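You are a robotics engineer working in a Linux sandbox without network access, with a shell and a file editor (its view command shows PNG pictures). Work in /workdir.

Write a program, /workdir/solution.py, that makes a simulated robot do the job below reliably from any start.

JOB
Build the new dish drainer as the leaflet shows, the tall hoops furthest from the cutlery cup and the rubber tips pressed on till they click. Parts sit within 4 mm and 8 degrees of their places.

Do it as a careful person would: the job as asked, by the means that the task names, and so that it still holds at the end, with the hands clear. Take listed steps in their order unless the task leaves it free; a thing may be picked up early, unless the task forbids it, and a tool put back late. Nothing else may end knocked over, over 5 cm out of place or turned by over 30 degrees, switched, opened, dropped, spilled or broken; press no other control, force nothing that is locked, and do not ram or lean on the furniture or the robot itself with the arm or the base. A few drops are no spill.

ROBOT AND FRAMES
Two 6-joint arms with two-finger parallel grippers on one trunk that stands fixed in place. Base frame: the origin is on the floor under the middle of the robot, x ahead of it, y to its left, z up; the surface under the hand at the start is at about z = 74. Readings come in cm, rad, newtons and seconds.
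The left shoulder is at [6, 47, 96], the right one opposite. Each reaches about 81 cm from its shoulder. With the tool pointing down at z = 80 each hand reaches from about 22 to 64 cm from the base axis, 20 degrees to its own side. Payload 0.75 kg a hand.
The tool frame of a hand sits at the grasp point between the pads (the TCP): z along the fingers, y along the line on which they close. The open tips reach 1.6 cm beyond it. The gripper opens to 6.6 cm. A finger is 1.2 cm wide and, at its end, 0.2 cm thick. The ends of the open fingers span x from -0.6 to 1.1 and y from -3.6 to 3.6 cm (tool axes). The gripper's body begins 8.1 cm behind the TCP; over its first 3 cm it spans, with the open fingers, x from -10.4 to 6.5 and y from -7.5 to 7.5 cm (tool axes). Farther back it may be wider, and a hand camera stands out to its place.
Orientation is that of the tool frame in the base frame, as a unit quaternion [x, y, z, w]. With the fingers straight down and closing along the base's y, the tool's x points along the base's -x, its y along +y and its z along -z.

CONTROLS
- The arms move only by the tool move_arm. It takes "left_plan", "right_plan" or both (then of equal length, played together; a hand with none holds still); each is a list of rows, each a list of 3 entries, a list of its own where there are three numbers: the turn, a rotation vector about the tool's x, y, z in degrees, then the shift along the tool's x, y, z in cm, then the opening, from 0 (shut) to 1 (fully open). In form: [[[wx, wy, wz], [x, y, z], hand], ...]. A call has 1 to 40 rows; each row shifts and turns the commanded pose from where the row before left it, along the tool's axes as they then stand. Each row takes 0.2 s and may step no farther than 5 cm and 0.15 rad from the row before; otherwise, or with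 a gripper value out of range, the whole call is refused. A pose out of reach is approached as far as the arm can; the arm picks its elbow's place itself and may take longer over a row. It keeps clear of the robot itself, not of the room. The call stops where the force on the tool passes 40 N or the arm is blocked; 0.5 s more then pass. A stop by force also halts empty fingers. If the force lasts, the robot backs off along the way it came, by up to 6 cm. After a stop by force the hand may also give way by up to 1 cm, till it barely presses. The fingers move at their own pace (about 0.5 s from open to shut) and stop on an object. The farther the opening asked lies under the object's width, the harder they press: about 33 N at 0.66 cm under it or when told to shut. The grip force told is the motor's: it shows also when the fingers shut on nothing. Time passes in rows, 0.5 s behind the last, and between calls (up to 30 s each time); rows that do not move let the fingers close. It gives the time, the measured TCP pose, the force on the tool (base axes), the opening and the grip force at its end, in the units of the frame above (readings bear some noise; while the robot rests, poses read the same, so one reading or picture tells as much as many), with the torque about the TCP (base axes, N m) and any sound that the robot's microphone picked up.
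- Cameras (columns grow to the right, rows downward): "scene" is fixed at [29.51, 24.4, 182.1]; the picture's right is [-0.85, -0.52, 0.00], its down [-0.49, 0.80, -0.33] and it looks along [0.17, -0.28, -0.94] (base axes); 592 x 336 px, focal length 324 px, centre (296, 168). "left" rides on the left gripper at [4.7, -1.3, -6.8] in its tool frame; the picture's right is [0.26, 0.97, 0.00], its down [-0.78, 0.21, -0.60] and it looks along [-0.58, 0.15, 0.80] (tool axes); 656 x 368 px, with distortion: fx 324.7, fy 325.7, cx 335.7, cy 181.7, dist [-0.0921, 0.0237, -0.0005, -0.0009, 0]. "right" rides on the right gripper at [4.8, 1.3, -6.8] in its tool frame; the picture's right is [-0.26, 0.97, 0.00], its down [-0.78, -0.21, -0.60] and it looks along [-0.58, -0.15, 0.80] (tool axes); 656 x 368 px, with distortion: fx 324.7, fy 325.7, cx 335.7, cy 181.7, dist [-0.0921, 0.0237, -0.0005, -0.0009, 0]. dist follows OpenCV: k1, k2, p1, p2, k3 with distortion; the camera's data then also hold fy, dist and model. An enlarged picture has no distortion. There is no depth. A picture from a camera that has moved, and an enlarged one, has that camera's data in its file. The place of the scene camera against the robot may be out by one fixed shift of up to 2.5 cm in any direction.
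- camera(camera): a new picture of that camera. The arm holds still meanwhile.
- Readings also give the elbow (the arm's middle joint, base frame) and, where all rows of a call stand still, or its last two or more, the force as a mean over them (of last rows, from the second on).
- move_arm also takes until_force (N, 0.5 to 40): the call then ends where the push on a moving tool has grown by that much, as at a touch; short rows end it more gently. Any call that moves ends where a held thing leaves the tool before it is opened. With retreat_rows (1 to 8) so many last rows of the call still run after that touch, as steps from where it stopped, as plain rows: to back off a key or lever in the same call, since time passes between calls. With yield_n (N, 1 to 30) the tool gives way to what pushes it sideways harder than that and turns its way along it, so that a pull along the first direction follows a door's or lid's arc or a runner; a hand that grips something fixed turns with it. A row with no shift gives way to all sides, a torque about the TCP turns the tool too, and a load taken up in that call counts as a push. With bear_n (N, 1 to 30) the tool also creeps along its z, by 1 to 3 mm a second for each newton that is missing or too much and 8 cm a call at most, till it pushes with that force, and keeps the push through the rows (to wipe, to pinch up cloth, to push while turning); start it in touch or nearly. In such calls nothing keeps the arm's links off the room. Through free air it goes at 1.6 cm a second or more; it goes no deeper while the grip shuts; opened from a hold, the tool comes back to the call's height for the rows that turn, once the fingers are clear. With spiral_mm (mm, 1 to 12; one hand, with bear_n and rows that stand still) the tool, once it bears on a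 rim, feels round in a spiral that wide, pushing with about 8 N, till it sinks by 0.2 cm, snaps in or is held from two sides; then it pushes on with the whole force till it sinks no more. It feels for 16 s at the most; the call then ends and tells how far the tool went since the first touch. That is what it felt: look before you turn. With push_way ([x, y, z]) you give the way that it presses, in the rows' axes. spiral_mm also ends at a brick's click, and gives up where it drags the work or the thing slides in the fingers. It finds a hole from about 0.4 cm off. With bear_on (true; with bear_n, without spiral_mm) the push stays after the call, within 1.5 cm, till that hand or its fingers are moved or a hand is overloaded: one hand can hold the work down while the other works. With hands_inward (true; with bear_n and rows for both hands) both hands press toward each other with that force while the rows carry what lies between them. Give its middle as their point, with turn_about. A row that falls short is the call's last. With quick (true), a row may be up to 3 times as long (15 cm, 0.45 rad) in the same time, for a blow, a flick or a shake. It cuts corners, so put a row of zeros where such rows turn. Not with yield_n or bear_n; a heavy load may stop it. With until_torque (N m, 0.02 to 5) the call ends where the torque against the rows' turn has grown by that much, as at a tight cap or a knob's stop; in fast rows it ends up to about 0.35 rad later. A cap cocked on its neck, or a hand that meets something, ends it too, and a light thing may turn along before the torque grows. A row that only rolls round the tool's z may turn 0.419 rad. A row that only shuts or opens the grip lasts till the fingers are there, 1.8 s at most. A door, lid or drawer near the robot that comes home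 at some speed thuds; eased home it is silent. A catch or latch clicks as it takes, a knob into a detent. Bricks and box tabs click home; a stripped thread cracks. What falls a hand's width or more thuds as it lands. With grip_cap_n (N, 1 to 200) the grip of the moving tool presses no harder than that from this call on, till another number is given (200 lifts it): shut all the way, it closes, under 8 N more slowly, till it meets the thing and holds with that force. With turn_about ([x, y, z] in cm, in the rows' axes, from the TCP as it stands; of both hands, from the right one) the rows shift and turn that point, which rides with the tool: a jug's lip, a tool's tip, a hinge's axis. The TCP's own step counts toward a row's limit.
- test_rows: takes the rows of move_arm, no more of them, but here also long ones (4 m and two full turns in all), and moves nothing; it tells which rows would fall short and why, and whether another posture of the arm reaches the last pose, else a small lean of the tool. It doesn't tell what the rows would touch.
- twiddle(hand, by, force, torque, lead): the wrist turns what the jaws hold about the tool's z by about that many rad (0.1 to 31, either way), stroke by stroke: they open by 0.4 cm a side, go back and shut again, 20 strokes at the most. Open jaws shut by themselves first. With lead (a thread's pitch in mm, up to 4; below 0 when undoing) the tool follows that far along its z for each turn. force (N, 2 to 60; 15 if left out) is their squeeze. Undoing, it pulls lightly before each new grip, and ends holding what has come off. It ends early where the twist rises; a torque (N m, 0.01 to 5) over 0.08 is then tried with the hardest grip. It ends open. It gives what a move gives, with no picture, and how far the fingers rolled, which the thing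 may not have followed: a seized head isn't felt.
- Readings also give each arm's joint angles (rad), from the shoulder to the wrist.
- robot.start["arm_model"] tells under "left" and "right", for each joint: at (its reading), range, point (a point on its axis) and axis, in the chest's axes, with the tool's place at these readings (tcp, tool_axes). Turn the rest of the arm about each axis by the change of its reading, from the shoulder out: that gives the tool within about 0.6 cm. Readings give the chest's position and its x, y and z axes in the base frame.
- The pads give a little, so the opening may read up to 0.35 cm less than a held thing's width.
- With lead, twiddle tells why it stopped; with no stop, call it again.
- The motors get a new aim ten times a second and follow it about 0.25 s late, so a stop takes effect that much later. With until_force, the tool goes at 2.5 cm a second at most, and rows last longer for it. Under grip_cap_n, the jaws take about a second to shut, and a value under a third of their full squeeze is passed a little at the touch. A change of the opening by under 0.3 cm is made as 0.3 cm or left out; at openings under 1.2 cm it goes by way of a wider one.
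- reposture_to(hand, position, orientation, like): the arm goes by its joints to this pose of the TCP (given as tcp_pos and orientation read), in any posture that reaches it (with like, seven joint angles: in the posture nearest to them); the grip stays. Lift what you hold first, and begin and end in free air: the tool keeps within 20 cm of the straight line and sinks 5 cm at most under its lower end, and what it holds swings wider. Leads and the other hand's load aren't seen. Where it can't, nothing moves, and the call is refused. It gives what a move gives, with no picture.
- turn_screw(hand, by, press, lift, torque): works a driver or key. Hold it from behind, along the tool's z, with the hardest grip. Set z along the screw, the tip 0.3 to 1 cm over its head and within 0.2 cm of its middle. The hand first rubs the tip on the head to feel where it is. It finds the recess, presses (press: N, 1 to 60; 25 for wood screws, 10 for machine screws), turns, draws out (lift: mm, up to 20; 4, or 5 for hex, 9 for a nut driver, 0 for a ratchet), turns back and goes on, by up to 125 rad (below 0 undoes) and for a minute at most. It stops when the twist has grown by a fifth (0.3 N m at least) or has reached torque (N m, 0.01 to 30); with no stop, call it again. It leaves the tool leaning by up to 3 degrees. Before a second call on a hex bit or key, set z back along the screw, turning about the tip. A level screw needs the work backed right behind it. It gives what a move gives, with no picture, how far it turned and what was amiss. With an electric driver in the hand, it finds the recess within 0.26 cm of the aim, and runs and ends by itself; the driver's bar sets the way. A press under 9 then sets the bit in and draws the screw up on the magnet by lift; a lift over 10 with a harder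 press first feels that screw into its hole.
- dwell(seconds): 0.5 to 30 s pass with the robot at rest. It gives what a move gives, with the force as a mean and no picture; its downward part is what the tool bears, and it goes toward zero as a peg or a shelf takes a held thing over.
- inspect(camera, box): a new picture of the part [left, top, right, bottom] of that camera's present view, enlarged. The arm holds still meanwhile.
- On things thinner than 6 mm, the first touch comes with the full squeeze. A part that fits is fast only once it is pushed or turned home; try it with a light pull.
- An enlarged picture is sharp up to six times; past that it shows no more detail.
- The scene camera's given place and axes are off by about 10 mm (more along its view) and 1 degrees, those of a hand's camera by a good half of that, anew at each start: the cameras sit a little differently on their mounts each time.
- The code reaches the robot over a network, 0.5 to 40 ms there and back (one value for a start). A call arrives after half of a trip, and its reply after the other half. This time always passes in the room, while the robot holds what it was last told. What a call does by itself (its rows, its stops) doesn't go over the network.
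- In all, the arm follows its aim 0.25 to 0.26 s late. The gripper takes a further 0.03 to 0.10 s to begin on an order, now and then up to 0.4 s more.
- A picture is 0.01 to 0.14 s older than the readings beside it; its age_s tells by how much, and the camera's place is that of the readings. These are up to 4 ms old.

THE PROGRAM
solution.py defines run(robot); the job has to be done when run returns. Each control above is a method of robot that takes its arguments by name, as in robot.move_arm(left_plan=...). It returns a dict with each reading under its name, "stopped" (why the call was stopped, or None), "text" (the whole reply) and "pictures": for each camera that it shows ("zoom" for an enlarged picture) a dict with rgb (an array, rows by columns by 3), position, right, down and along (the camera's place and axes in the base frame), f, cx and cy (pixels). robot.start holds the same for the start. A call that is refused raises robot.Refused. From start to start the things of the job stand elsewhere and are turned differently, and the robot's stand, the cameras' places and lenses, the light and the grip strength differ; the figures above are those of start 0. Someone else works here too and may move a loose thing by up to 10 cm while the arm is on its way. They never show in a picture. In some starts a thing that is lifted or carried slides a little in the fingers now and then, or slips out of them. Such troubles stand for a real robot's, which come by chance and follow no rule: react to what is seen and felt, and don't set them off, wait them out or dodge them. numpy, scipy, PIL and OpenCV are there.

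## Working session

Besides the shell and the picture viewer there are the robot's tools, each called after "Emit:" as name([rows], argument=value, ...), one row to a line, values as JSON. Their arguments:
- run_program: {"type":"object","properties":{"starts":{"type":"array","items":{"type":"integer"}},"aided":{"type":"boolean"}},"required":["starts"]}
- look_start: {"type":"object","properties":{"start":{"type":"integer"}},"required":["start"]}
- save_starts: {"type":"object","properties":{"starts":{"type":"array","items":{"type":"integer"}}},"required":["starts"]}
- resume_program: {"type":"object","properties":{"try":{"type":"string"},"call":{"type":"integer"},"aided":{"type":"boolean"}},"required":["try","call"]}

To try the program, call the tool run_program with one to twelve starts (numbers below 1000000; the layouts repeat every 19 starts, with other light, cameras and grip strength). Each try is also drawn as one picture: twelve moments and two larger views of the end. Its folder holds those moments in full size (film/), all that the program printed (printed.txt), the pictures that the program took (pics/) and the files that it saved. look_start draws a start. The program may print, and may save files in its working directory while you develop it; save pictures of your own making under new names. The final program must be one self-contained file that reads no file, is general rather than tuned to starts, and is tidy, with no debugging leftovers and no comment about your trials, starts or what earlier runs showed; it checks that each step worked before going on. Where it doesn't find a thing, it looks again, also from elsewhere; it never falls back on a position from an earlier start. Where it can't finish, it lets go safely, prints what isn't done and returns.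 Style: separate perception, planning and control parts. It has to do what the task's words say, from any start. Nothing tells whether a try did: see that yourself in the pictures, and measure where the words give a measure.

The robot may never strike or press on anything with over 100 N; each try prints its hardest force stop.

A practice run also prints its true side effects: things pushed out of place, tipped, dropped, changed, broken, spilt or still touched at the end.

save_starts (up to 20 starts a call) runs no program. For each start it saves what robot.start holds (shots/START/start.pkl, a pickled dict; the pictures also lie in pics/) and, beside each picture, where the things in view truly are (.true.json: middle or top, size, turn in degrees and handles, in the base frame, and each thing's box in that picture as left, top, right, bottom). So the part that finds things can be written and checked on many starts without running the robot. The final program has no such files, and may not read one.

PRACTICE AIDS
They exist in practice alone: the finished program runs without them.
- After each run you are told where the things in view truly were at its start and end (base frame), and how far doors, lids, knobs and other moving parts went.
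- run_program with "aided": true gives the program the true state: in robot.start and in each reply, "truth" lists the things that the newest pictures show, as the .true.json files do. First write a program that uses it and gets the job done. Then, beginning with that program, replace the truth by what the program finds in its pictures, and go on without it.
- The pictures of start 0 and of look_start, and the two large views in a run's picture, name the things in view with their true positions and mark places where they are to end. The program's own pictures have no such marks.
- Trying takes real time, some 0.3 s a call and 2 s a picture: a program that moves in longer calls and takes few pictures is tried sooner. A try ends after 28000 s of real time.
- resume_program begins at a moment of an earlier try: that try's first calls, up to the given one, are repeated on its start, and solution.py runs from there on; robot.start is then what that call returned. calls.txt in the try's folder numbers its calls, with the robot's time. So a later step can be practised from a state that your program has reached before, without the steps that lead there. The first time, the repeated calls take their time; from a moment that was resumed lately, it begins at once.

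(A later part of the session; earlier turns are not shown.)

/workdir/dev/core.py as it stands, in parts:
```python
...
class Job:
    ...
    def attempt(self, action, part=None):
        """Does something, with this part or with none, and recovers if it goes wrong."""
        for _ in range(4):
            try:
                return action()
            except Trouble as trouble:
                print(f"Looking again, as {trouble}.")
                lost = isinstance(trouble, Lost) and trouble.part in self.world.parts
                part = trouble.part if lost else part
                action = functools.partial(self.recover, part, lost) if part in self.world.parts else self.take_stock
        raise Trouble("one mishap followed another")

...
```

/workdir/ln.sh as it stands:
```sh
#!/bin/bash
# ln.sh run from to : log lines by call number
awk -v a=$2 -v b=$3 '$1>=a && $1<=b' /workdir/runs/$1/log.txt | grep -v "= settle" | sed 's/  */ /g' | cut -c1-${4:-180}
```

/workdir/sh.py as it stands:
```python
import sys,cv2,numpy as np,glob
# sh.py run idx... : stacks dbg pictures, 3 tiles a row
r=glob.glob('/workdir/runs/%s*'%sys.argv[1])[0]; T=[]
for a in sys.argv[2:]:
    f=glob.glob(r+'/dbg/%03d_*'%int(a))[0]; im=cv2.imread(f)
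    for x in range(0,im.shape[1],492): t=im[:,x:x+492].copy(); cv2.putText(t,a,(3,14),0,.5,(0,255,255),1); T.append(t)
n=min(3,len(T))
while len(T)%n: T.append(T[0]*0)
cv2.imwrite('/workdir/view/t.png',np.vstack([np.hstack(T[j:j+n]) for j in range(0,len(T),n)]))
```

Emit:
run_program(starts=[124,125,127,128,133,135,136,139])

```text
start 124: the program ran to its end; ended at 759 s after 349 calls; force stops 0; side effects: none; picture: runs/043_start124/film.png
truly, at the start (base frame, cm): drainer deck middle [41.9, -4.9, 75.5], turned -92.0 degrees; tall plate hoop middle [49.8, 39.1, 79.3], turned -93.0 degrees; tall plate hoop middle [34.1, 31.2, 79.3], turned -93.0 degrees; tall plate hoop middle [49.5, 30.5, 79.3], turned -93.0 degrees; tall plate hoop middle [34.5, 39.8, 79.3], turned -93.0 degrees; low saucer hoop middle [49.7, 34.8, 77.6], turned -93.0 degrees; low saucer hoop middle [33.9, 26.9, 77.6], turned -93.0 degrees; low saucer hoop middle [49.3, 26.2, 77.6], turned -93.0 degrees; low saucer hoop middle [34.3, 35.5, 77.6], turned -93.0 degrees; beech drainer handle middle [49.1, 21.9, 77.4], turned -93.0 degrees; beech drainer handle middle [33.7, 22.6, 77.4], turned -93.0 degrees; beech glass post middle [52.1, -28.8, 80.4], turned -90.0 degrees; beech glass post middle [52.1, -34.3, 80.4], turned -90.0 degrees; black cutlery cup middle [39.8, -30.8, 78.4], turned -90.0 degrees; teal cutlery divider middle [45.3, -42.8, 79.3], turned -90.0 degrees; black sponge dish middle [36.3, -42.8, 75.7], turned -90.0 degrees
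truly, at the end (base frame, cm): drainer deck middle [41.9, -4.9, 75.5], turned -92.0 degrees; tall plate hoop middle [49.8, 39.1, 79.3], turned -93.0 degrees; tall plate hoop middle [34.1, 31.2, 79.3], turned -93.0 degrees; tall plate hoop middle [49.4, 30.2, 79.3], turned -93.0 degrees; tall plate hoop middle [34.5, 39.8, 79.3], turned -93.0 degrees; low saucer hoop middle [49.7, 34.8, 77.6], turned -93.0 degrees; low saucer hoop middle [33.9, 26.9, 77.6], turned -93.0 degrees; low saucer hoop middle [51.8, 22.4, 75.9], turned 81.0 degrees; low saucer hoop middle [34.3, 35.5, 77.6], turned -93.0 degrees; beech drainer handle middle [41.4, -20.9, 78.4], turned -92.0 degrees; beech drainer handle middle [42.5, 11.1, 78.4], turned 88.0 degrees; beech glass post middle [52.1, -28.8, 80.4], turned -90.0 degrees; beech glass post middle [52.1, -34.3, 80.4], turned -90.0 degrees; beech glass post middle [52.1, -39.8, 80.4], turned -90.0 degrees; black cutlery cup middle [39.8, -30.8, 78.4], turned -90.0 degrees; teal cutlery divider middle [45.3, -42.8, 79.3], turned -90.0 degrees

start 125: the program ran to its end; ended at 682 s after 350 calls; force stops 0; side effects: none; picture: runs/043_start125/film.png
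truly, at the start (base frame, cm): drainer deck middle [52.3, 0.6, 75.5], turned -87.0 degrees; tall plate hoop middle [55.4, 41.3, 79.3], turned -89.0 degrees; tall plate hoop middle [40.1, 32.5, 79.3], turned -89.0 degrees; tall plate hoop middle [55.5, 32.7, 79.3], turned -89.0 degrees; tall plate hoop middle [40.0, 41.1, 79.3], turned -89.0 degrees; low saucer hoop middle [55.5, 37.0, 77.6], turned -89.0 degrees; low saucer hoop middle [40.2, 28.2, 77.6], turned -89.0 degrees; low saucer hoop middle [55.6, 28.4, 77.6], turned -89.0 degrees; low saucer hoop middle [40.1, 36.8, 77.6], turned -89.0 degrees; beech drainer handle middle [55.6, 24.1, 77.4], turned -89.0 degrees; beech drainer handle middle [40.2, 23.9, 77.4], turned -89.0 degrees; beech glass post middle [60.7, -23.5, 80.4], turned -90.0 degrees; beech glass post middle [60.7, -29.0, 80.4], turned -90.0 degrees; beech glass post middle [60.7, -34.5, 80.4], turned -90.0 degrees; black cutlery cup middle [48.4, -25.5, 78.4], turned -90.0 degrees; teal cutlery divider middle [53.9, -37.5, 79.3], turned -90.0 degrees
truly, at the end (base frame, cm): drainer deck middle [52.3, 0.6, 75.5], turned -87.0 degrees; tall plate hoop middle [55.4, 41.3, 79.3], turned -89.0 degrees; tall plate hoop middle [47.9, 10.3, 80.3], turned 93.0 degrees; tall plate hoop middle [55.5, 32.9, 79.3], turned -89.0 degrees; tall plate hoop middle [47.7, 13.1, 80.3], turned 93.0 degrees; low saucer hoop middle [40.2, 28.2, 77.6], turned -89.0 degrees; low saucer hoop middle [55.6, 28.2, 77.6], turned -89.0 degrees; low saucer hoop middle [40.1, 36.8, 77.6], turned -89.0 degrees; beech drainer handle middle [55.6, 24.3, 77.4], turned -89.0 degrees; beech drainer handle middle [40.2, 23.9, 77.4], turned -89.0 degrees; beech glass post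 middle [60.7, -23.5, 80.4], turned -90.0 degrees; beech glass post middle [60.7, -29.0, 80.4], turned -90.0 degrees; beech glass post middle [60.7, -34.5, 80.4], turned -90.0 degrees; black cutlery cup middle [48.4, -25.5, 78.4], turned -90.0 degrees; teal cutlery divider middle [53.9, -37.5, 79.3], turned -90.0 degrees; black sponge dish middle [44.9, -37.5, 75.7], turned -90.0 degrees

start 127: the program ran to its end; ended at 898 s after 399 calls; force stops 0; side effects: none; picture: runs/043_start127/film.png
truly, at the start (base frame, cm): drainer deck middle [48.4, 1.8, 75.5], turned -89.0 degrees; tall plate hoop middle [52.3, 44.5, 79.3], turned -89.0 degrees; tall plate hoop middle [37.1, 35.6, 79.3], turned -89.0 degrees; tall plate hoop middle [52.5, 35.9, 79.3], turned -89.0 degrees; tall plate hoop middle [37.0, 44.2, 79.3], turned -89.0 degrees; low saucer hoop middle [52.4, 40.2, 77.6], turned -89.0 degrees; low saucer hoop middle [37.2, 31.3, 77.6], turned -89.0 degrees; low saucer hoop middle [52.6, 31.6, 77.6], turned -89.0 degrees; low saucer hoop middle [37.0, 39.9, 77.6], turned -89.0 degrees; beech drainer handle middle [52.7, 27.3, 77.4], turned -89.0 degrees; beech drainer handle middle [37.3, 27.0, 77.4], turned -89.0 degrees; beech glass post middle [57.0, -23.8, 80.4], turned -94.0 degrees; beech glass post middle [56.6, -29.3, 80.4], turned -94.0 degrees; beech glass post middle [56.3, -34.8, 80.4], turned -94.0 degrees; black cutlery cup middle [44.6, -25.0, 78.4], turned -94.0 degrees; teal cutlery divider middle [49.3, -37.3, 79.3], turned -94.0 degrees
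truly, at the end (base frame, cm): drainer deck middle [48.4, 1.8, 75.5], turned -89.0 degrees; tall plate hoop middle [52.5, 44.4, 79.3], turned -89.0 degrees; tall plate hoop middle [37.3, 35.5, 79.3], turned -89.0 degrees; tall plate hoop middle [52.7, 35.8, 79.3], turned -89.0 degrees; tall plate hoop middle [37.1, 44.1, 79.3], turned -89.0 degrees; low saucer hoop middle [52.6, 40.1, 77.6], turned -89.0 degrees; low saucer hoop middle [44.4, 3.8, 78.6], turned 91.0 degrees; low saucer hoop middle [52.8, 31.5, 77.6], turned -89.0 degrees; low saucer hoop middle [44.4, 1.3, 78.6], turned -89.0 degrees; beech drainer handle middle [48.0, 28.5, 80.6], turned -94.0 degrees; beech drainer handle middle [37.4, 26.9, 77.4], turned -89.0 degrees; beech glass post middle [57.0, -23.8, 80.4], turned -94.0 degrees; beech glass post middle [56.6, -29.3, 80.4], turned -94.0 degrees; beech glass post middle [56.3, -34.8, 80.4], turned -94.0 degrees; black cutlery cup middle [44.6, -25.0, 78.4], turned -94.0 degrees; teal cutlery divider middle [49.3, -37.3, 79.3], turned -94.0 degrees

start 128: the program ran to its end; ended at 667 s after 356 calls; force stops 0; side effects: none; picture: runs/043_start128/film.png
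truly, at the start (base frame, cm): drainer deck middle [53.6, -3.8, 75.5], turned -83.0 degrees; tall plate hoop middle [59.8, 38.1, 79.3], turned -89.0 degrees; tall plate hoop middle [44.6, 29.2, 79.3], turned -89.0 degrees; tall plate hoop middle [60.0, 29.5, 79.3], turned -89.0 degrees; tall plate hoop middle [44.4, 37.7, 79.3], turned -89.0 degrees; low saucer hoop middle [59.9, 33.8, 77.6], turned -89.0 degrees; low saucer hoop middle [44.7, 24.9, 77.6], turned -89.0 degrees; low saucer hoop middle [60.1, 25.2, 77.6], turned -89.0 degrees; low saucer hoop middle [44.5, 33.4, 77.6], turned -89.0 degrees; beech drainer handle middle [60.2, 20.9, 77.4], turned -89.0 degrees; beech drainer handle middle [44.8, 20.6, 77.4], turned -89.0 degrees; beech glass post middle [62.1, -28.8, 80.4], turned -90.0 degrees; beech glass post middle [62.1, -34.3, 80.4], turned -90.0 degrees; beech glass post middle [62.1, -39.8, 80.4], turned -90.0 degrees; black cutlery cup middle [49.8, -30.8, 78.4], turned -90.0 degrees; teal cutlery divider middle [55.3, -42.8, 79.3], turned -90.0 degrees
truly, at the end (base frame, cm): drainer deck middle [53.6, -3.8, 75.5], turned -83.0 degrees; tall plate hoop middle [59.8, 38.1, 79.3], turned -89.0 degrees; tall plate hoop middle [44.6, 29.2, 79.3], turned -89.0 degrees; tall plate hoop middle [60.0, 29.5, 79.3], turned -89.0 degrees; tall plate hoop middle [44.4, 37.7, 79.3], turned -89.0 degrees; low saucer hoop middle [59.9, 33.8, 77.6], turned -89.0 degrees; low saucer hoop middle [44.7, 24.9, 77.6], turned -89.0 degrees; low saucer hoop middle [60.1, 25.2, 77.6], turned -89.0 degrees; low saucer hoop middle [44.5, 33.4, 77.6], turned -89.0 degrees; beech drainer handle middle [60.2, 20.9, 77.4], turned -89.0 degrees; beech drainer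 handle middle [44.8, 20.6, 77.4], turned -89.0 degrees; beech glass post middle [61.2, 0.7, 81.4], turned -7.0 degrees; beech glass post middle [60.3, 8.1, 81.4], turned 171.0 degrees; beech glass post middle [62.3, -39.5, 80.4], turned -90.0 degrees; black cutlery cup middle [49.9, -30.6, 78.4], turned -90.0 degrees; teal cutlery divider middle [55.5, -42.5, 79.3], turned -89.0 degrees

start 133: the program ran to its end; ended at 853 s after 387 calls; force stops 0; side effects: none; picture: runs/043_start133/film.png
truly, at the start (base frame, cm): drainer deck middle [48.1, -9.8, 75.5], turned -86.0 degrees; tall plate hoop middle [53.4, 32.8, 79.3], turned -93.0 degrees; tall plate hoop middle [37.7, 24.9, 79.3], turned -93.0 degrees; tall plate hoop middle [53.0, 24.2, 79.3], turned -93.0 degrees; tall plate hoop middle [38.0, 33.5, 79.3], turned -93.0 degrees; low saucer hoop middle [53.2, 28.5, 77.6], turned -93.0 degrees; low saucer hoop middle [37.5, 20.6, 77.6], turned -93.0 degrees; low saucer hoop middle [52.9, 19.9, 77.6], turned -93.0 degrees; low saucer hoop middle [37.9, 29.2, 77.6], turned -93.0 degrees; beech drainer handle middle [52.7, 15.6, 77.4], turned -93.0 degrees; beech drainer handle middle [37.3, 16.3, 77.4], turned -93.0 degrees; beech glass post middle [57.1, -33.8, 80.4], turned -90.0 degrees; beech glass post middle [57.1, -39.3, 80.4], turned -90.0 degrees; beech glass post middle [57.1, -44.8, 80.4], turned -90.0 degrees; black cutlery cup middle [44.8, -35.8, 78.4], turned -90.0 degrees; teal cutlery divider middle [50.3, -47.8, 79.3], turned -90.0 degrees
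truly, at the end (base frame, cm): drainer deck middle [48.1, -9.8, 75.5], turned -87.0 degrees; tall plate hoop middle [53.4, 32.8, 79.3], turned -93.0 degrees; tall plate hoop middle [37.7, 24.9, 79.3], turned -93.0 degrees; tall plate hoop middle [53.0, 24.2, 79.3], turned -93.0 degrees; tall plate hoop middle [38.0, 33.5, 79.3], turned -93.0 degrees; low saucer hoop middle [53.2, 28.5, 77.6], turned -93.0 degrees; low saucer hoop middle [37.5, 20.6, 77.6], turned -93.0 degrees; low saucer hoop middle [52.9, 19.9, 77.6], turned -93.0 degrees; low saucer hoop middle [37.9, 29.2, 77.6], turned -93.0 degrees; beech drainer handle middle [52.7, 15.6, 77.4], turned -93.0 degrees; beech drainer handle middle [37.3, 16.3, 77.4], turned -93.0 degrees; beech glass post middle [56.1, -5.8, 81.4], turned -44.0 degrees; beech glass post middle [55.6, 1.7, 81.4], turned 63.0 degrees; beech glass post middle [57.1, -44.8, 80.4], turned -90.0 degrees; black cutlery cup middle [44.8, -35.8, 78.4], turned -90.0 degrees; teal cutlery divider middle [50.3, -47.8, 79.3], turned -90.0 degrees

start 135: the program ran to its end; ended at 1721 s after 794 calls; force stops 0; side effects: none; picture: runs/043_start135/film.png
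truly, at the start (base frame, cm): drainer deck middle [42.9, 6.1, 75.5], turned -86.0 degrees; tall plate hoop middle [48.7, 47.1, 79.3], turned -94.0 degrees; tall plate hoop middle [32.7, 39.6, 79.3], turned -94.0 degrees; tall plate hoop middle [48.0, 38.5, 79.3], turned -94.0 degrees; tall plate hoop middle [33.3, 48.2, 79.3], turned -94.0 degrees; low saucer hoop middle [48.4, 42.8, 77.6], turned -94.0 degrees; low saucer hoop middle [32.4, 35.3, 77.6], turned -94.0 degrees; low saucer hoop middle [47.7, 34.2, 77.6], turned -94.0 degrees; low saucer hoop middle [33.0, 43.9, 77.6], turned -94.0 degrees; beech drainer handle middle [47.4, 29.9, 77.4], turned -94.0 degrees; beech drainer handle middle [32.1, 31.1, 77.4], turned -94.0 degrees; beech glass post middle [50.3, -18.8, 80.4], turned -91.0 degrees; beech glass post middle [50.2, -24.3, 80.4], turned -91.0 degrees; beech glass post middle [50.1, -29.8, 80.4], turned -91.0 degrees; black cutlery cup middle [37.9, -20.7, 78.4], turned -91.0 degrees; teal cutlery divider middle [43.3, -32.7, 79.3], turned -91.0 degrees
truly, at the end (base frame, cm): drainer deck middle [42.9, 6.1, 75.5], turned -87.0 degrees; tall plate hoop middle [48.7, 47.1, 79.3], turned -94.0 degrees; tall plate hoop middle [32.7, 39.6, 79.3], turned -94.0 degrees; tall plate hoop middle [48.0, 38.5, 79.3], turned -94.0 degrees; tall plate hoop middle [33.3, 48.2, 79.3], turned -94.0 degrees; low saucer hoop middle [48.4, 42.8, 77.6], turned -94.0 degrees; low saucer hoop middle [32.4, 35.3, 77.6], turned -94.0 degrees; low saucer hoop middle [47.7, 34.2, 77.6], turned -94.0 degrees; low saucer hoop middle [33.0, 43.9, 77.6], turned -94.0 degrees; beech drainer handle middle [47.4, 29.9, 77.4], turned -94.0 degrees; beech drainer handle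 middle [32.1, 31.1, 77.4], turned -94.0 degrees; beech glass post middle [50.4, -19.1, 80.5], turned -106.0 degrees; beech glass post middle [50.2, -24.3, 80.4], turned -91.0 degrees; beech glass post middle [50.1, -29.8, 80.4], turned -91.0 degrees; black cutlery cup middle [46.2, -16.0, 78.6], turned 27.0 degrees; teal cutlery divider middle [43.8, -26.1, 76.8], turned 174.0 degrees

start 136: the program ran to its end; ended at 585 s after 297 calls; force stops 0; side effects: none; picture: runs/043_start136/film.png
truly, at the start (base frame, cm): drainer deck middle [43.8, -4.6, 75.5], turned -95.0 degrees; tall plate hoop middle [46.8, 39.5, 79.3], turned -90.0 degrees; tall plate hoop middle [31.4, 30.9, 79.3], turned -90.0 degrees; tall plate hoop middle [46.8, 30.9, 79.3], turned -90.0 degrees; tall plate hoop middle [31.4, 39.5, 79.3], turned -90.0 degrees; low saucer hoop middle [46.8, 35.2, 77.6], turned -90.0 degrees; low saucer hoop middle [31.4, 26.6, 77.6], turned -90.0 degrees; low saucer hoop middle [46.8, 26.6, 77.6], turned -90.0 degrees; low saucer hoop middle [31.4, 35.2, 77.6], turned -90.0 degrees; beech drainer handle middle [46.8, 22.3, 77.4], turned -90.0 degrees; beech drainer handle middle [31.4, 22.3, 77.4], turned -90.0 degrees; beech glass post middle [52.1, -28.8, 80.4], turned -90.0 degrees; beech glass post middle [52.1, -34.3, 80.4], turned -90.0 degrees; beech glass post middle [52.1, -39.8, 80.4], turned -90.0 degrees; black cutlery cup middle [39.8, -30.8, 78.4], turned -90.0 degrees; teal cutlery divider middle [45.3, -42.8, 79.3], turned -90.0 degrees
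truly, at the end (base frame, cm): drainer deck middle [43.8, -4.5, 75.5], turned -95.0 degrees; tall plate hoop middle [46.8, 39.5, 79.3], turned -90.0 degrees; tall plate hoop middle [31.4, 30.9, 79.3], turned -90.0 degrees; tall plate hoop middle [46.8, 30.9, 79.3], turned -90.0 degrees; tall plate hoop middle [31.4, 39.5, 79.3], turned -90.0 degrees; low saucer hoop middle [46.8, 35.2, 77.6], turned -90.0 degrees; low saucer hoop middle [31.4, 26.6, 77.6], turned -90.0 degrees; low saucer hoop middle [46.8, 26.6, 77.6], turned -90.0 degrees; low saucer hoop middle [31.4, 35.2, 77.6], turned -90.0 degrees; beech drainer handle middle [46.8, 22.3, 77.4], turned -90.0 degrees; beech drainer handle middle [31.4, 22.3, 77.4], turned -90.0 degrees; beech glass post middle [52.1, -28.8, 80.4], turned -90.0 degrees; beech glass post middle [52.1, -34.3, 80.4], turned -90.0 degrees; beech glass post middle [52.0, -39.8, 80.4], turned -90.0 degrees; black cutlery cup middle [38.5, -15.1, 79.4], turned 85.0 degrees; teal cutlery divider middle [38.6, -15.0, 80.7], turned 85.0 degrees

start 139: the program ran to its end; ended at 909 s after 411 calls; force stops 0; side effects: none; picture: runs/043_start139/film.png
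truly, at the start (base frame, cm): drainer deck middle [53.8, 0.2, 75.5], turned -87.0 degrees; tall plate hoop middle [56.3, 43.1, 79.3], turned -84.0 degrees; tall plate hoop middle [41.9, 32.9, 79.3], turned -84.0 degrees; tall plate hoop middle [57.2, 34.5, 79.3], turned -84.0 degrees; tall plate hoop middle [41.0, 41.5, 79.3], turned -84.0 degrees; low saucer hoop middle [56.7, 38.8, 77.6], turned -84.0 degrees; low saucer hoop middle [42.3, 28.6, 77.6], turned -84.0 degrees; low saucer hoop middle [57.6, 30.3, 77.6], turned -84.0 degrees; low saucer hoop middle [41.4, 37.2, 77.6], turned -84.0 degrees; beech drainer handle middle [58.1, 26.0, 77.4], turned -84.0 degrees; beech drainer handle middle [42.8, 24.4, 77.4], turned -84.0 degrees; beech glass post middle [62.1, -23.8, 80.4], turned -90.0 degrees; beech glass post middle [62.1, -29.3, 80.4], turned -90.0 degrees; beech glass post middle [62.1, -34.8, 80.4], turned -90.0 degrees; black cutlery cup middle [49.8, -25.8, 78.4], turned -90.0 degrees; teal cutlery divider middle [55.3, -37.8, 79.3], turned -90.0 degrees
truly, at the end (base frame, cm): drainer deck middle [53.8, 0.2, 75.5], turned -87.0 degrees; tall plate hoop middle [56.3, 43.1, 79.3], turned -84.0 degrees; tall plate hoop middle [41.9, 32.9, 79.3], turned -84.0 degrees; tall plate hoop middle [57.2, 34.5, 79.3], turned -84.0 degrees; tall plate hoop middle [49.1, 12.4, 80.3], turned -87.0 degrees; low saucer hoop middle [56.7, 38.8, 77.6], turned -84.0 degrees; low saucer hoop middle [49.7, 2.0, 78.6], turned -87.0 degrees; low saucer hoop middle [57.6, 30.3, 77.6], turned -84.0 degrees; low saucer hoop middle [41.4, 37.2, 77.6], turned -84.0 degrees; beech drainer handle middle [58.2, 26.0, 77.4], turned -84.0 degrees; beech drainer handle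 middle [42.4, 24.5, 77.4], turned -84.0 degrees; beech glass post middle [62.1, -23.8, 80.4], turned -90.0 degrees; beech glass post middle [62.1, -29.3, 80.4], turned -89.0 degrees; beech glass post middle [60.6, -24.9, 75.1], turned 51.0 degrees; black cutlery cup middle [49.8, -25.8, 78.4], turned -90.0 degrees; teal cutlery divider middle [55.3, -37.8, 79.3], turned -90.0 degrees
```

```bash
cd /workdir; for r in runs/043_*; do echo "## $r"; grep -h "DECKTEST\|DROP\|PRINT\|Trace\|Error\|find .*_find\|leant" $r/log.txt | grep -v "injected" | awk '{k=$3$4$5$6; if (k==p && $3=="find") n++; else {print; n=0}; p=k}' | cut -c1-130 | sed 's/Looking again, as//; s/  */ /g' | head -22; done; grep -h LOWERED runs/043_*/log.txt | awk '{printf "%s %s %s | ",$(NF-2),$(NF-1),$NF}'
```

```text
## runs/043_start124
 121 259 DECKTEST 8.5 19 -> 0.02 0.00
 161 349 DECKTEST 7.6 18 -> 0.04 0.04
 172 366 DROP at [33.3 22.8 82.1]
 195 407 find handle 1 of 1 [33.23 22.76 74.51 h177 l3.6] 008_find
 248 520 DROP at [45.6 21.9 85.1]
 271 560 find handle 1 of 1 [48.84 20.80 76.00 h-18 l83.1] 016_find
 289 603 PRINT the left arm finds no way aside.
 347 752 PRINT built
## runs/043_start125
 122 248 DECKTEST 6.5 -4 -> 0.01 0.02
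 144 292 DECKTEST 3.7 11 -> 0.04 0.04
 156 309 DROP at [ 44.2 43.1 104.5]
 177 345 find tall hoop 1 of 1 [43.77 44.18 75.58 h-25 l96.8] 007_find
 248 481 DROP at [ 49.3 26.9 104.8]
 269 532 find tall hoop 1 of 1 [51.91 22.19 77.86 h153 l82.5] 016_find
 348 673 PRINT built
## runs/043_start127
 131 266 DECKTEST 4.5 -8 -> 0.03 0.04
 153 313 DECKTEST 5.2 3 -> 0.02 0.00
 167 342 DROP at [ 37.7 19.4 124.7]
 188 380 find low hoop 1 of 1 [37.60 15.55 74.25 h61 l90.2] 007_find
 266 520 DROP at [49.6 24.7 97.4]
 289 579 find low hoop 1 of 1 [42.68 25.59 75.19 h-113 l88.1] 016_find
 309 624 PRINT the left arm finds no way aside.
 317 674 PRINT the left arm finds no way aside.
 325 723 PRINT the left arm finds no way aside.
 397 891 PRINT built
## runs/043_start128
 127 253 DECKTEST 6.3 -3 -> 0.03 0.02
 149 308 DECKTEST 3.6 3 -> 0.02 0.03
 160 327 DROP at [ 61.7 -28.7 85.9]
 249 476 DROP at [ 54.5 -15.2 95.1]
 271 522 find post 1 of 1 [52.80 -14.18 77.92 h92 l99.6] 012_find
 354 658 PRINT built
## runs/043_start133
 129 269 DECKTEST 6.6 -6 -> 0.00 0.00
 151 314 DECKTEST 7.2 -11 -> 0.04 0.05
 237 471 PRINT the post did not go in.
 298 586 DROP at [ 35.8 -32.9 92.2]
 320 623 find tip 1 of 1 [38.41 -35.88 76.46 h6 l155.3] 019_find
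 320 623 PRINT no way was found to bring the tip to its place.
 324 639 PRINT no way was found to bring the tip to its place.
 328 656 PRINT no way was found to bring the tip to its place.
 331 669 PRINT no way was found to bring the tip to its place.
 335 684 PRINT no way was found to bring the tip to its place.
 338 694 PRINT no way was found to bring the tip to its place.
 342 709 PRINT no way was found to bring the tip to its place.
 348 724 PRINT no way was found to bring the tip to its place.
 352 735 PRINT no way was found to bring the tip to its place.
 356 751 PRINT no way was found to bring the tip to its place.
 359 760 PRINT no way was found to bring the tip to its place.
 362 770 PRINT no way was found to bring the tip to its place.
 365 781 PRINT no way was found to bring the tip to its place.
 368 792 PRINT no way was found to bring the tip to its place.
 371 803 PRINT no way was found to bring the tip to its place.
 374 812 PRINT no way was found to bring the tip to its place.
 378 825 PRINT no way was found to bring the tip to its place.
## runs/043_start135
 140 296 DECKTEST 5.0 16 -> 0.02 0.02
 162 338 DECKTEST 4.6 -13 -> 0.04 0.02
 174 358 DROP at [ 37.5 -41.4 91.1]
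 195 394 find sponge dish 1 of 1 [44.13 -39.46 74.98 h-90 l15.6] 007_find
 279 552 DROP at [ 41. -12.5 94.4]
 300 603 find cup 0 of 1 015_find
 470 985 PRINT not found: cup.
 484 1019 find cup 0 of 1 031_find
 631 1352 PRINT not found: cup.
 645 1389 find cup 0 of 1 045_find
 792 1714 PRINT not found: cup.
 792 1714 PRINT gave up one mishap followed another
## runs/043_start136
 122 258 DECKTEST 3.5 -15 -> 0.01 0.01
 144 303 DECKTEST 8.9 0 -> 0.05 0.04
 221 423 DROP at [ 45.9 -38.1 88.6]
 243 464 find divider 1 of 1 [46.11 -38.22 74.37 h-123 l0.7] 012_find
 295 576 PRINT built
## runs/043_start139
 122 235 DECKTEST 7.0 -14 -> 0.02 0.07
 144 272 DECKTEST 9.6 -17 -> 0.02 0.00
 154 287 DROP at [41.5 41.2 85.8]
 176 325 find tall hoop 1 of 1 [41.32 41.41 74.43 h-174 l4.8] 007_find
 224 425 DROP at [ 50.6 23.4 107.2]
 245 462 find low hoop 1 of 1 [47.92 24.02 76.54 h23 l110.8] 015_find
 316 609 DROP at [ 65.4 -29.7 102.8]
 337 660 find post 1 of 1 [65.46 -29.08 75.21 h50 l90.3] 024_find
 337 660 PRINT no way was found to bring the post to its place.
 341 678 PRINT no way was found to bring the post to its place.
 345 695 PRINT no way was found to bring the post to its place.
 349 710 PRINT no way was found to bring the post to its place.
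 352 718 PRINT no way was found to bring the post to its place.
 356 733 PRINT no way was found to bring the post to its place.
 360 743 PRINT no way was found to bring the post to its place.
 364 754 PRINT no way was found to bring the post to its place.
 368 764 PRINT no way was found to bring the post to its place.
 372 773 PRINT no way was found to bring the post to its place.
 376 783 PRINT no way was found to bring the post to its place.
 379 791 PRINT no way was found to bring the post to its place.
 383 803 PRINT no way was found to bring the post to its place.
 387 818 PRINT no way was found to bring the post to its place.
True 0.12 0.16 | True 0.04 0.12 | True 0.11 0.41 | True 0.06 0.03 | True 0.08 0.23 | True 0.22 0.08 | True 0.13 0.28 | True 0.12 0.31 | True 0.08 0.12 | False 0.33 1.74 | True 0.12 0.40 | True 0.13 -0.01 | True 0.04 0.27 | True 0.03 0.28 | 
```

```bash
cd /workdir; ./ln.sh 043_start124 271 300 170 | grep -v "settle"; ./ln.sh 043_start127 289 335 170 | grep -v settle | head -24; python3 sh.py 043_start135 15; cp view/t.png view/a.png; python3 - <<'E'
import cv2,numpy as np,glob
ims=[]
for r,i in [('043_start124',16),('043_start127',16),('043_start133',19),('043_start135',15),('043_start139',24)]:
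    im=cv2.imread(glob.glob('/workdir/runs/%s/dbg/%03d_*'%(r,i))[0]); ims.append(im[:,:492*3])
cv2.imwrite('/workdir/view/t.png',np.vstack(ims))
E
```

```text
 271 560 find handle 1 of 1 [48.84 20.80 76.00 h-18 l83.1] 016_find
 271 560 = choose seat handle -> handle[48.84 20.80 76.00 h-18 l83.1] plan 3.2 l(5.3,0.8,1.5 p90 l0 c0.0) pass r(0.0,0.0,5.0 p0 l0 c0.0) 
 271 560 > pick handle[48.84 20.80 76.00 h-18 l83.1] l(5.3,0.8,1.5 p90 l0 c0.0)
 275 568 = glance handle[48.88 20.84 76.10 h162 l83.5] -> True fit q1.14 n82 v1 d0.066 step [-0.8 -0.4 0.1] [ 0.07 0.01 -0.01] 017_glance
 281 574 gripped left 0.46
 284 578 = choose seat handle -> handle[48.89 20.84 78.71 h162 l83.4] plan 3.1 l(5.3,0.9,1.4 p90 l0 c0.0) pass r(0.0,0.0,5.0 p0 l0 c0.0) 
 284 578 > hand_over handle[48.89 20.84 78.71 h162 l83.4] r(0.0,0.0,5.0 p0 l0 c0.0)
 287 592 = park right -> 
 289 603 X park the left arm finds no way aside 
 289 603 X hand_over the left arm finds no way aside 
 289 603 PRINT Looking again, as the left arm finds no way aside.
 289 603 > recover handle[48.89 20.82 78.94 h162 l83.4] False
 292 636 = choose seat handle -> handle[48.93 20.77 79.17 h162 l83.3] plan 3.1 l(5.3,0.9,1.4 p90 l0 c0.0) pass r(0.0,0.0,5.0 p0 l0 c0.0) 
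 292 636 > hand_over handle[48.93 20.77 79.17 h162 l83.3] r(0.0,0.0,5.0 p0 l0 c0.0)
 295 649 !! move_arm None heard: thud 
 300 658 = measure right -> fit q1.29 n184 v2 d0.054 step [15.6 -3.6 0.3] [ 0.08 0.25 -0.09] 018_measure
 300 658 = in_hand handle[32.91 1.11 93.23 h-22 l25.7] -> 
 289 579 find low hoop 1 of 1 [42.68 25.59 75.19 h-113 l88.1] 016_find
 289 579 = choose seat low hoop -> low hoop[42.68 25.59 75.19 h-113 l88.1] plan 5.5 l(0.3,0.7,5.8 p104 l75 c1.3) pass r(-4.0,0.0,5.8 p14 l0 c0.1) 
 289 579 > pick low hoop[42.68 25.59 75.19 h-113 l88.1] l(0.3,0.7,5.8 p104 l75 c1.3)
 294 596 = glance low hoop[42.69 25.58 75.20 h67 l88.1] -> True fit q0.79 n48 v1 d0.148 step [ 0. -0.1 0.1] [-0.02 0.02 -0. ] 017_glance
 301 602 gripped left 0.46
 304 606 = choose seat low hoop -> low hoop[43.10 25.16 76.91 h68 l87.1] plan 4.2 l(0.4,1.0,6.2 p104 l74 c0.0) pass r(-4.0,0.0,5.8 p14 l0 c0.1) 
 304 606 > hand_over low hoop[43.10 25.16 76.91 h68 l87.1] r(-4.0,0.0,5.8 p14 l0 c0.1)
 307 615 = park right -> 
 309 624 X park the left arm finds no way aside 
 309 624 X hand_over the left arm finds no way aside 
 309 624 PRINT Looking again, as the left arm finds no way aside.
 309 624 > recover low hoop[43.79 25.01 76.50 h69 l85.2] False
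 312 657 = choose seat low hoop -> low hoop[44.06 25.10 75.96 h69 l84.8] plan 4.2 l(0.4,1.0,6.2 p104 l74 c0.0) pass r(-4.0,0.0,5.8 p14 l0 c0.1) 
 312 657 > hand_over low hoop[44.06 25.10 75.96 h69 l84.8] r(-4.0,0.0,5.8 p14 l0 c0.1)
 315 666 = park right -> 
 317 674 X park the left arm finds no way aside 
 317 674 X hand_over the left arm finds no way aside 
 317 674 PRINT Looking again, as the left arm finds no way aside.
 317 674 > recover low hoop[44.10 25.19 76.22 h70 l83.2] False
 320 707 = choose seat low hoop -> low hoop[43.62 25.39 76.10 h70 l83.1] plan 4.5 l(0.4,1.0,6.2 p104 l74 c0.0) pass r(-3.8,0.0,5.2 p29 l0 c0.4) 
 320 707 > hand_over low hoop[43.62 25.39 76.10 h70 l83.1] r(-3.8,0.0,5.2 p29 l0 c0.4)
 323 716 = park right -> 
 325 723 X park the left arm finds no way aside 
 325 723 X hand_over the left arm finds no way aside 
```

View /workdir/view/t.png

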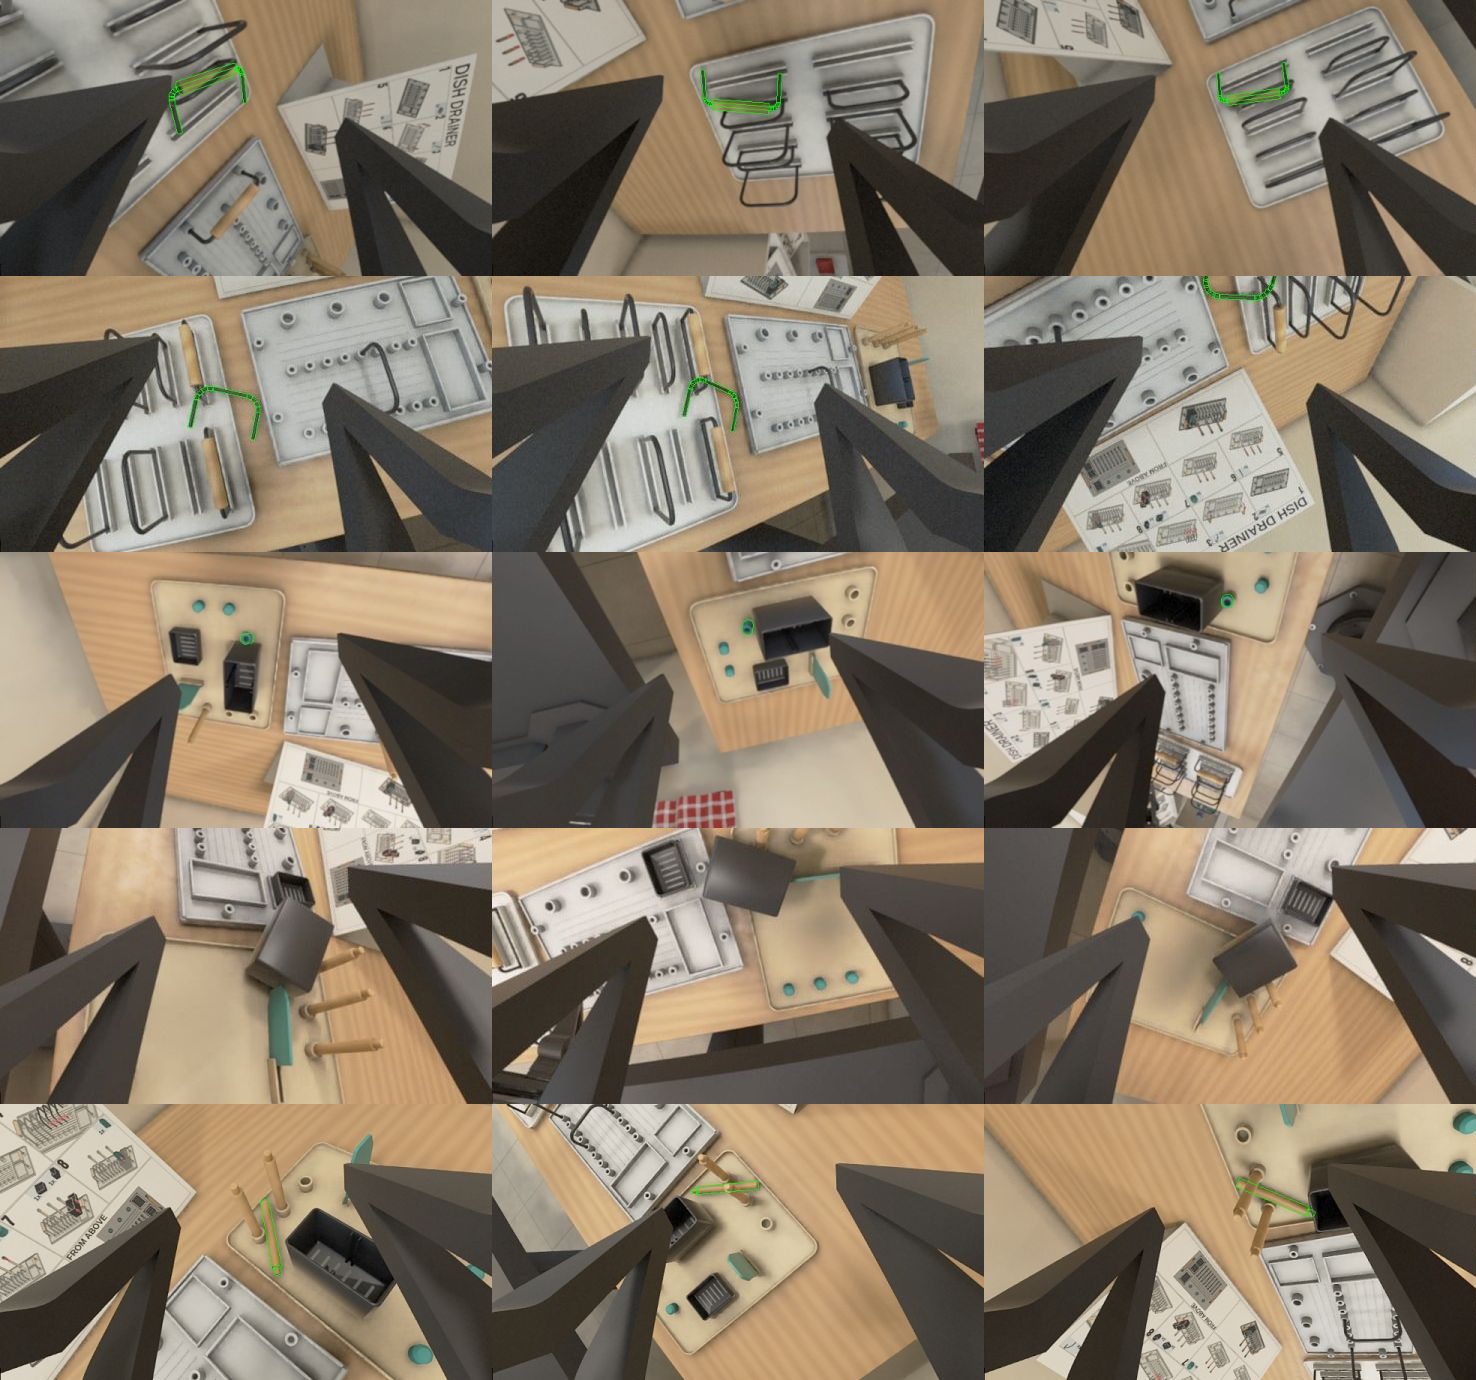

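```bash
cd /workdir; wc -c src/*.py; cat src/90_job.py
```

```text
   847 src/00_head.py
  2868 src/10_geometry.py
  4263 src/15_body.py
  4603 src/20_kit.py
  1963 src/25_robot_shape.py
  5144 src/30_kinematics.py
  6177 src/40_view.py
 10468 src/42_calib.py
 10488 src/44_fit.py
  7746 src/46_search.py
  8501 src/50_world.py
  4284 src/52_sights.py
  9109 src/54_grasps.py
 10968 src/56_plan.py
  7006 src/70_arm.py
  2887 src/72_mover.py
 10969 src/74_inspector.py
 12393 src/76_handler.py
 10507 src/90_job.py
131191 total
# ======================================================================================
# The job
# ======================================================================================
class Job:
    """Fills the seats one by one, and puts right what goes wrong on the way."""

    PATIENCE = 20

    def __init__(self, robot):
        self.world = World(both_arms(robot))
        self.mover = Mover(self.world)
        self.inspector = Inspector(self.world, self.mover)
        self.handler = Handler(self.world, self.mover, self.inspector)
        self.seats = leaflet_steps()

    def missing(self):
        wanted = collections.Counter(seat.kind for seat in self.seats)
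        return wanted - collections.Counter(part.kind for part in self.world.parts)

    def free_arms(self):
        return [arm for arm in self.world.arms.values() if not self.world.held_by(arm)]

    def nearest_arm(self, place):
        return min(self.free_arms(), key=lambda arm: np.linalg.norm(arm.chain.shoulder - place))

    def look_over(self, middle, reach, kinds, upright):
        """Takes the missing parts of these kinds that are within reach of middle into the world."""
        world = self.world
        arms = [self.nearest_arm(np.r_[middle, world.table])] if abs(middle[1]) > 12 else self.free_arms()
        search = self.inspector.seek(arms, np.r_[middle - reach, world.table], np.r_[middle + reach, world.table + 14])
        for kind in kinds if search else []:
            if count := self.missing()[kind]:
                world.parts += [Part(world, kind, frame) for frame in search.find(kind, count, world.things(), upright)]

    def survey(self, hint=None):
        """Finds all missing parts: on their trays, round the hinted place, or anywhere on the table."""
        world = self.world
        for wider in (0, 4, 8):
            for place, kinds in TRAYS:
                if sum(self.missing()[kind] for kind in kinds) > (hint is not None and not wider):
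                    self.look_over(apply(world.leaflet, [*place, 0])[:2], np.array([20, 17]) + wider, kinds, True)
            if self.missing() and hint is not None:
                self.look_over(hint[:2], np.array([13, 13]) + wider, self.missing(), False)
        for place in itertools.product((0, -25, 25, -48, 48), (-8, 12)):
            if self.missing():
                self.look_over(apply(world.leaflet, [*place, 0])[:2], np.array([17, 17]), self.missing(), False)
        if self.missing():
            raise Trouble("not found: " + ", ".join(kind.name for kind in self.missing()))
        world.surveyed = True

    def find_anew(self, part):
        """Searches for a lost part. If no hand had it, its neighbours may have been moved as well."""
        world, hint = self.world, apply(part.pose, part.body.middle)
        gone = [other for other in world.parts if other is part or other.carrier is part
                or not (part.holder or part.placed or other.holder or other.placed)]
        world.parts = [other for other in world.parts if other not in gone]
        for seat in self.seats:
            seat.part = None if seat.part in gone else seat.part
        try:
            self.clear_hands()
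        finally:
            world.surveyed = False
        self.take_stock(hint)

    def take_stock(self, hint=None):
        self.clear_hands()
        self.inspector.deck(self.nearest_arm(self.world.deck[:3, 3]))
        self.survey(hint)

    def clear_hands(self):
        for arm in self.world.arms.values():
            if not self.world.held_by(arm) and arm.jaws == 0:
                arm.set_jaws(arm.opening + 1.25)
            self.mover.withdraw(arm)

    def recover(self, part, lost):
        """After a mishap with this part: gets the hands clear and finds out where the part is."""
        part.mishaps += 1
        if part.holder:
            part.holder.feel()
            if part.holder.emptied:
                return self.find_anew(part)
            if lost and not self.inspector.near_hand(part):
                self.handler.put_away(part)
        if lost and not part.holder:
            return self.find_anew(part)
        self.clear_hands()
        if not part.holder:
            self.inspector.at_rest(self.nearest_arm(part.pose[:3, 3]), part)

    def seated(self, seat):
        """Whether the seat's part sits as it should."""
        part = seat.part
        if part.kind is TIP or seat.base and not seat.base.part:
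            return True
        error = inverse(self.world.seat_pose(seat)) @ part.pose
        turn = abs(wrapped(heading(error), np.pi)) if part.kind.turns == 2 else 0
        steepest = 0.05 if part.body.hollow else min(0.39 / part.body.middle[2], 0.115)
        return np.hypot(*error[:2, 3]) < 0.55 and abs(error[2, 3]) < 0.34 and turn < 0.1 and lean(error) < steepest

    def choose(self, seat):
        """The part to go on with, and the best plan for it. A part in a hand comes first, then a stray one."""
        world, best = self.world, NO_PLAN
        loose = sorted((part for part in world.parts if part.kind is seat.kind and not part.placed), key=lambda part: part.pose[0, 3])
        strays = [part for part in loose if fallen(part.pose) or abs(apply(inverse(world.deck), part.pose[:3, 3])[0]) < 18]
        candidates = [part for part in loose if part.holder] or strays or loose
        chosen = min(candidates, key=lambda part: part.mishaps)
        for part in candidates:
            plan = Planner(world, part, world.seat_pose(seat)).plan(best.cost - 0.3)
            if plan.cost < best.cost - 0.3:
                best, chosen = plan, part
        return chosen, best

    def advance(self, seat, part, plan):
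        """Does the next step toward filling a seat."""
        if not plan.way:
            if part.holder:
                self.handler.put_away(part)
            raise Trouble(f"no way was found to bring the {part.kind.name} to its place")
        if not part.holder:
            self.handler.pick(part, plan.first)
        elif plan.way == "pass":
            self.handler.hand_over(part, plan.second)
        elif plan.way == "rest":
            self.handler.set_down(part, plan.second)
        else:
            self.handler.insert(part, seat, plan.second)

    def attempt(self, action, part=None):
        """Does something, with this part or with none, and recovers if it goes wrong."""
        for _ in range(4):
            try:
                return action()
            except Trouble as trouble:
                print(f"Looking again, as {trouble}.")
                lost = isinstance(trouble, Lost) and trouble.part in self.world.parts
                part = trouble.part if lost else part
                action = functools.partial(self.recover, part, lost) if part in self.world.parts else self.take_stock
        raise Trouble("one mishap followed another")

    def empty_seat(self):
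        """The seat to fill next: the first empty one that suits what a hand holds. A part that sits badly counts as loose."""
        for seat in self.seats:
            if seat.part and not self.seated(seat):
                print(f"The {seat.kind.name} does not sit right.")
                seat.part.pass_to(None)
                seat.part.mishaps += 1
                seat.part = None
        held = [part.kind for part in self.world.parts if part.holder]
        empty = [seat for seat in self.seats if not seat.part and (not seat.base or seat.base.part)]
        return min(empty, key=lambda seat: seat.kind not in held, default=None)

    def overreach(self, seat):
        """How far to draw the deck in, if this seat is far for the right hand. It always stays near its first place."""
        world = self.world
        beyond = np.linalg.norm(world.seat_pose(seat)[:2, 3] - world.arms["right"].chain.shoulder[:2]) - 65.5
        allowed = 3.5 - gap(world.deck, world.leaflet)[0]
        return min(beyond + 2, allowed) if beyond > 0 and allowed > 1 and len(self.free_arms()) == 2 else 0

    def draw_near(self, distance):
        self.handler.draw_deck(hold_on_deck(self.world, self.world.arms["right"]), distance)

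    def build(self):
        steps = collections.Counter()
        while seat := self.empty_seat():
            steps[seat] += 1
            if steps[seat] > self.PATIENCE:
                raise Trouble(f"the {seat.kind.name} would not go in")
            if spare := next((part for part in self.world.parts if part.holder and part.kind is not seat.kind), None):
                self.attempt(functools.partial(self.handler.put_away, spare), spare)
                continue
            if self.missing():
                self.attempt(self.survey)
            part, plan = self.choose(seat)
            too_far = seat.kind is DISH or not (plan.way or fallen(part.pose))
            if too_far and steps[seat] % 4 and (distance := self.overreach(seat)):
                self.attempt(functools.partial(self.draw_near, distance))
            else:
                self.attempt(functools.partial(self.advance, seat, part, plan), part)

    def check(self):
        """Looks at all parts once more, and tells whether they sit as they should."""
        for part in self.inspector.overview([seat.part for seat in self.seats]):
            self.inspector.at_rest(self.nearest_arm(part.pose[:3, 3]), part)
        return not self.empty_seat()

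    def complete(self):
        for _ in range(4):
            self.build()
            if self.attempt(self.check):
                return
        raise Trouble("not all parts stay in their places")

    def park(self):
        for arm in self.world.arms.values():
            self.mover.park(arm)

    def leave(self):
        """Puts down what the hands hold, and takes them out of the way."""
        for arm in self.world.arms.values():
            with contextlib.suppress(Trouble):
                if part := self.world.held_by(arm):
                    self.handler.put_away(part)
            with contextlib.suppress(Trouble):
                self.mover.park(arm)

    def run(self):
        try:
            self.park()
            self.inspector.calibrate()
            self.complete()
            print("The drainer is built.")
        except Trouble as trouble:
            undone = collections.Counter(seat.kind.name for seat in self.seats if not seat.part)
            print(f"Gave up: {trouble}. Not put in:", ", ".join(f"{name} ({count})" for name, count in undone.items()))
        finally:
            self.leave()


def run(robot):
    Job(robot).run()
```

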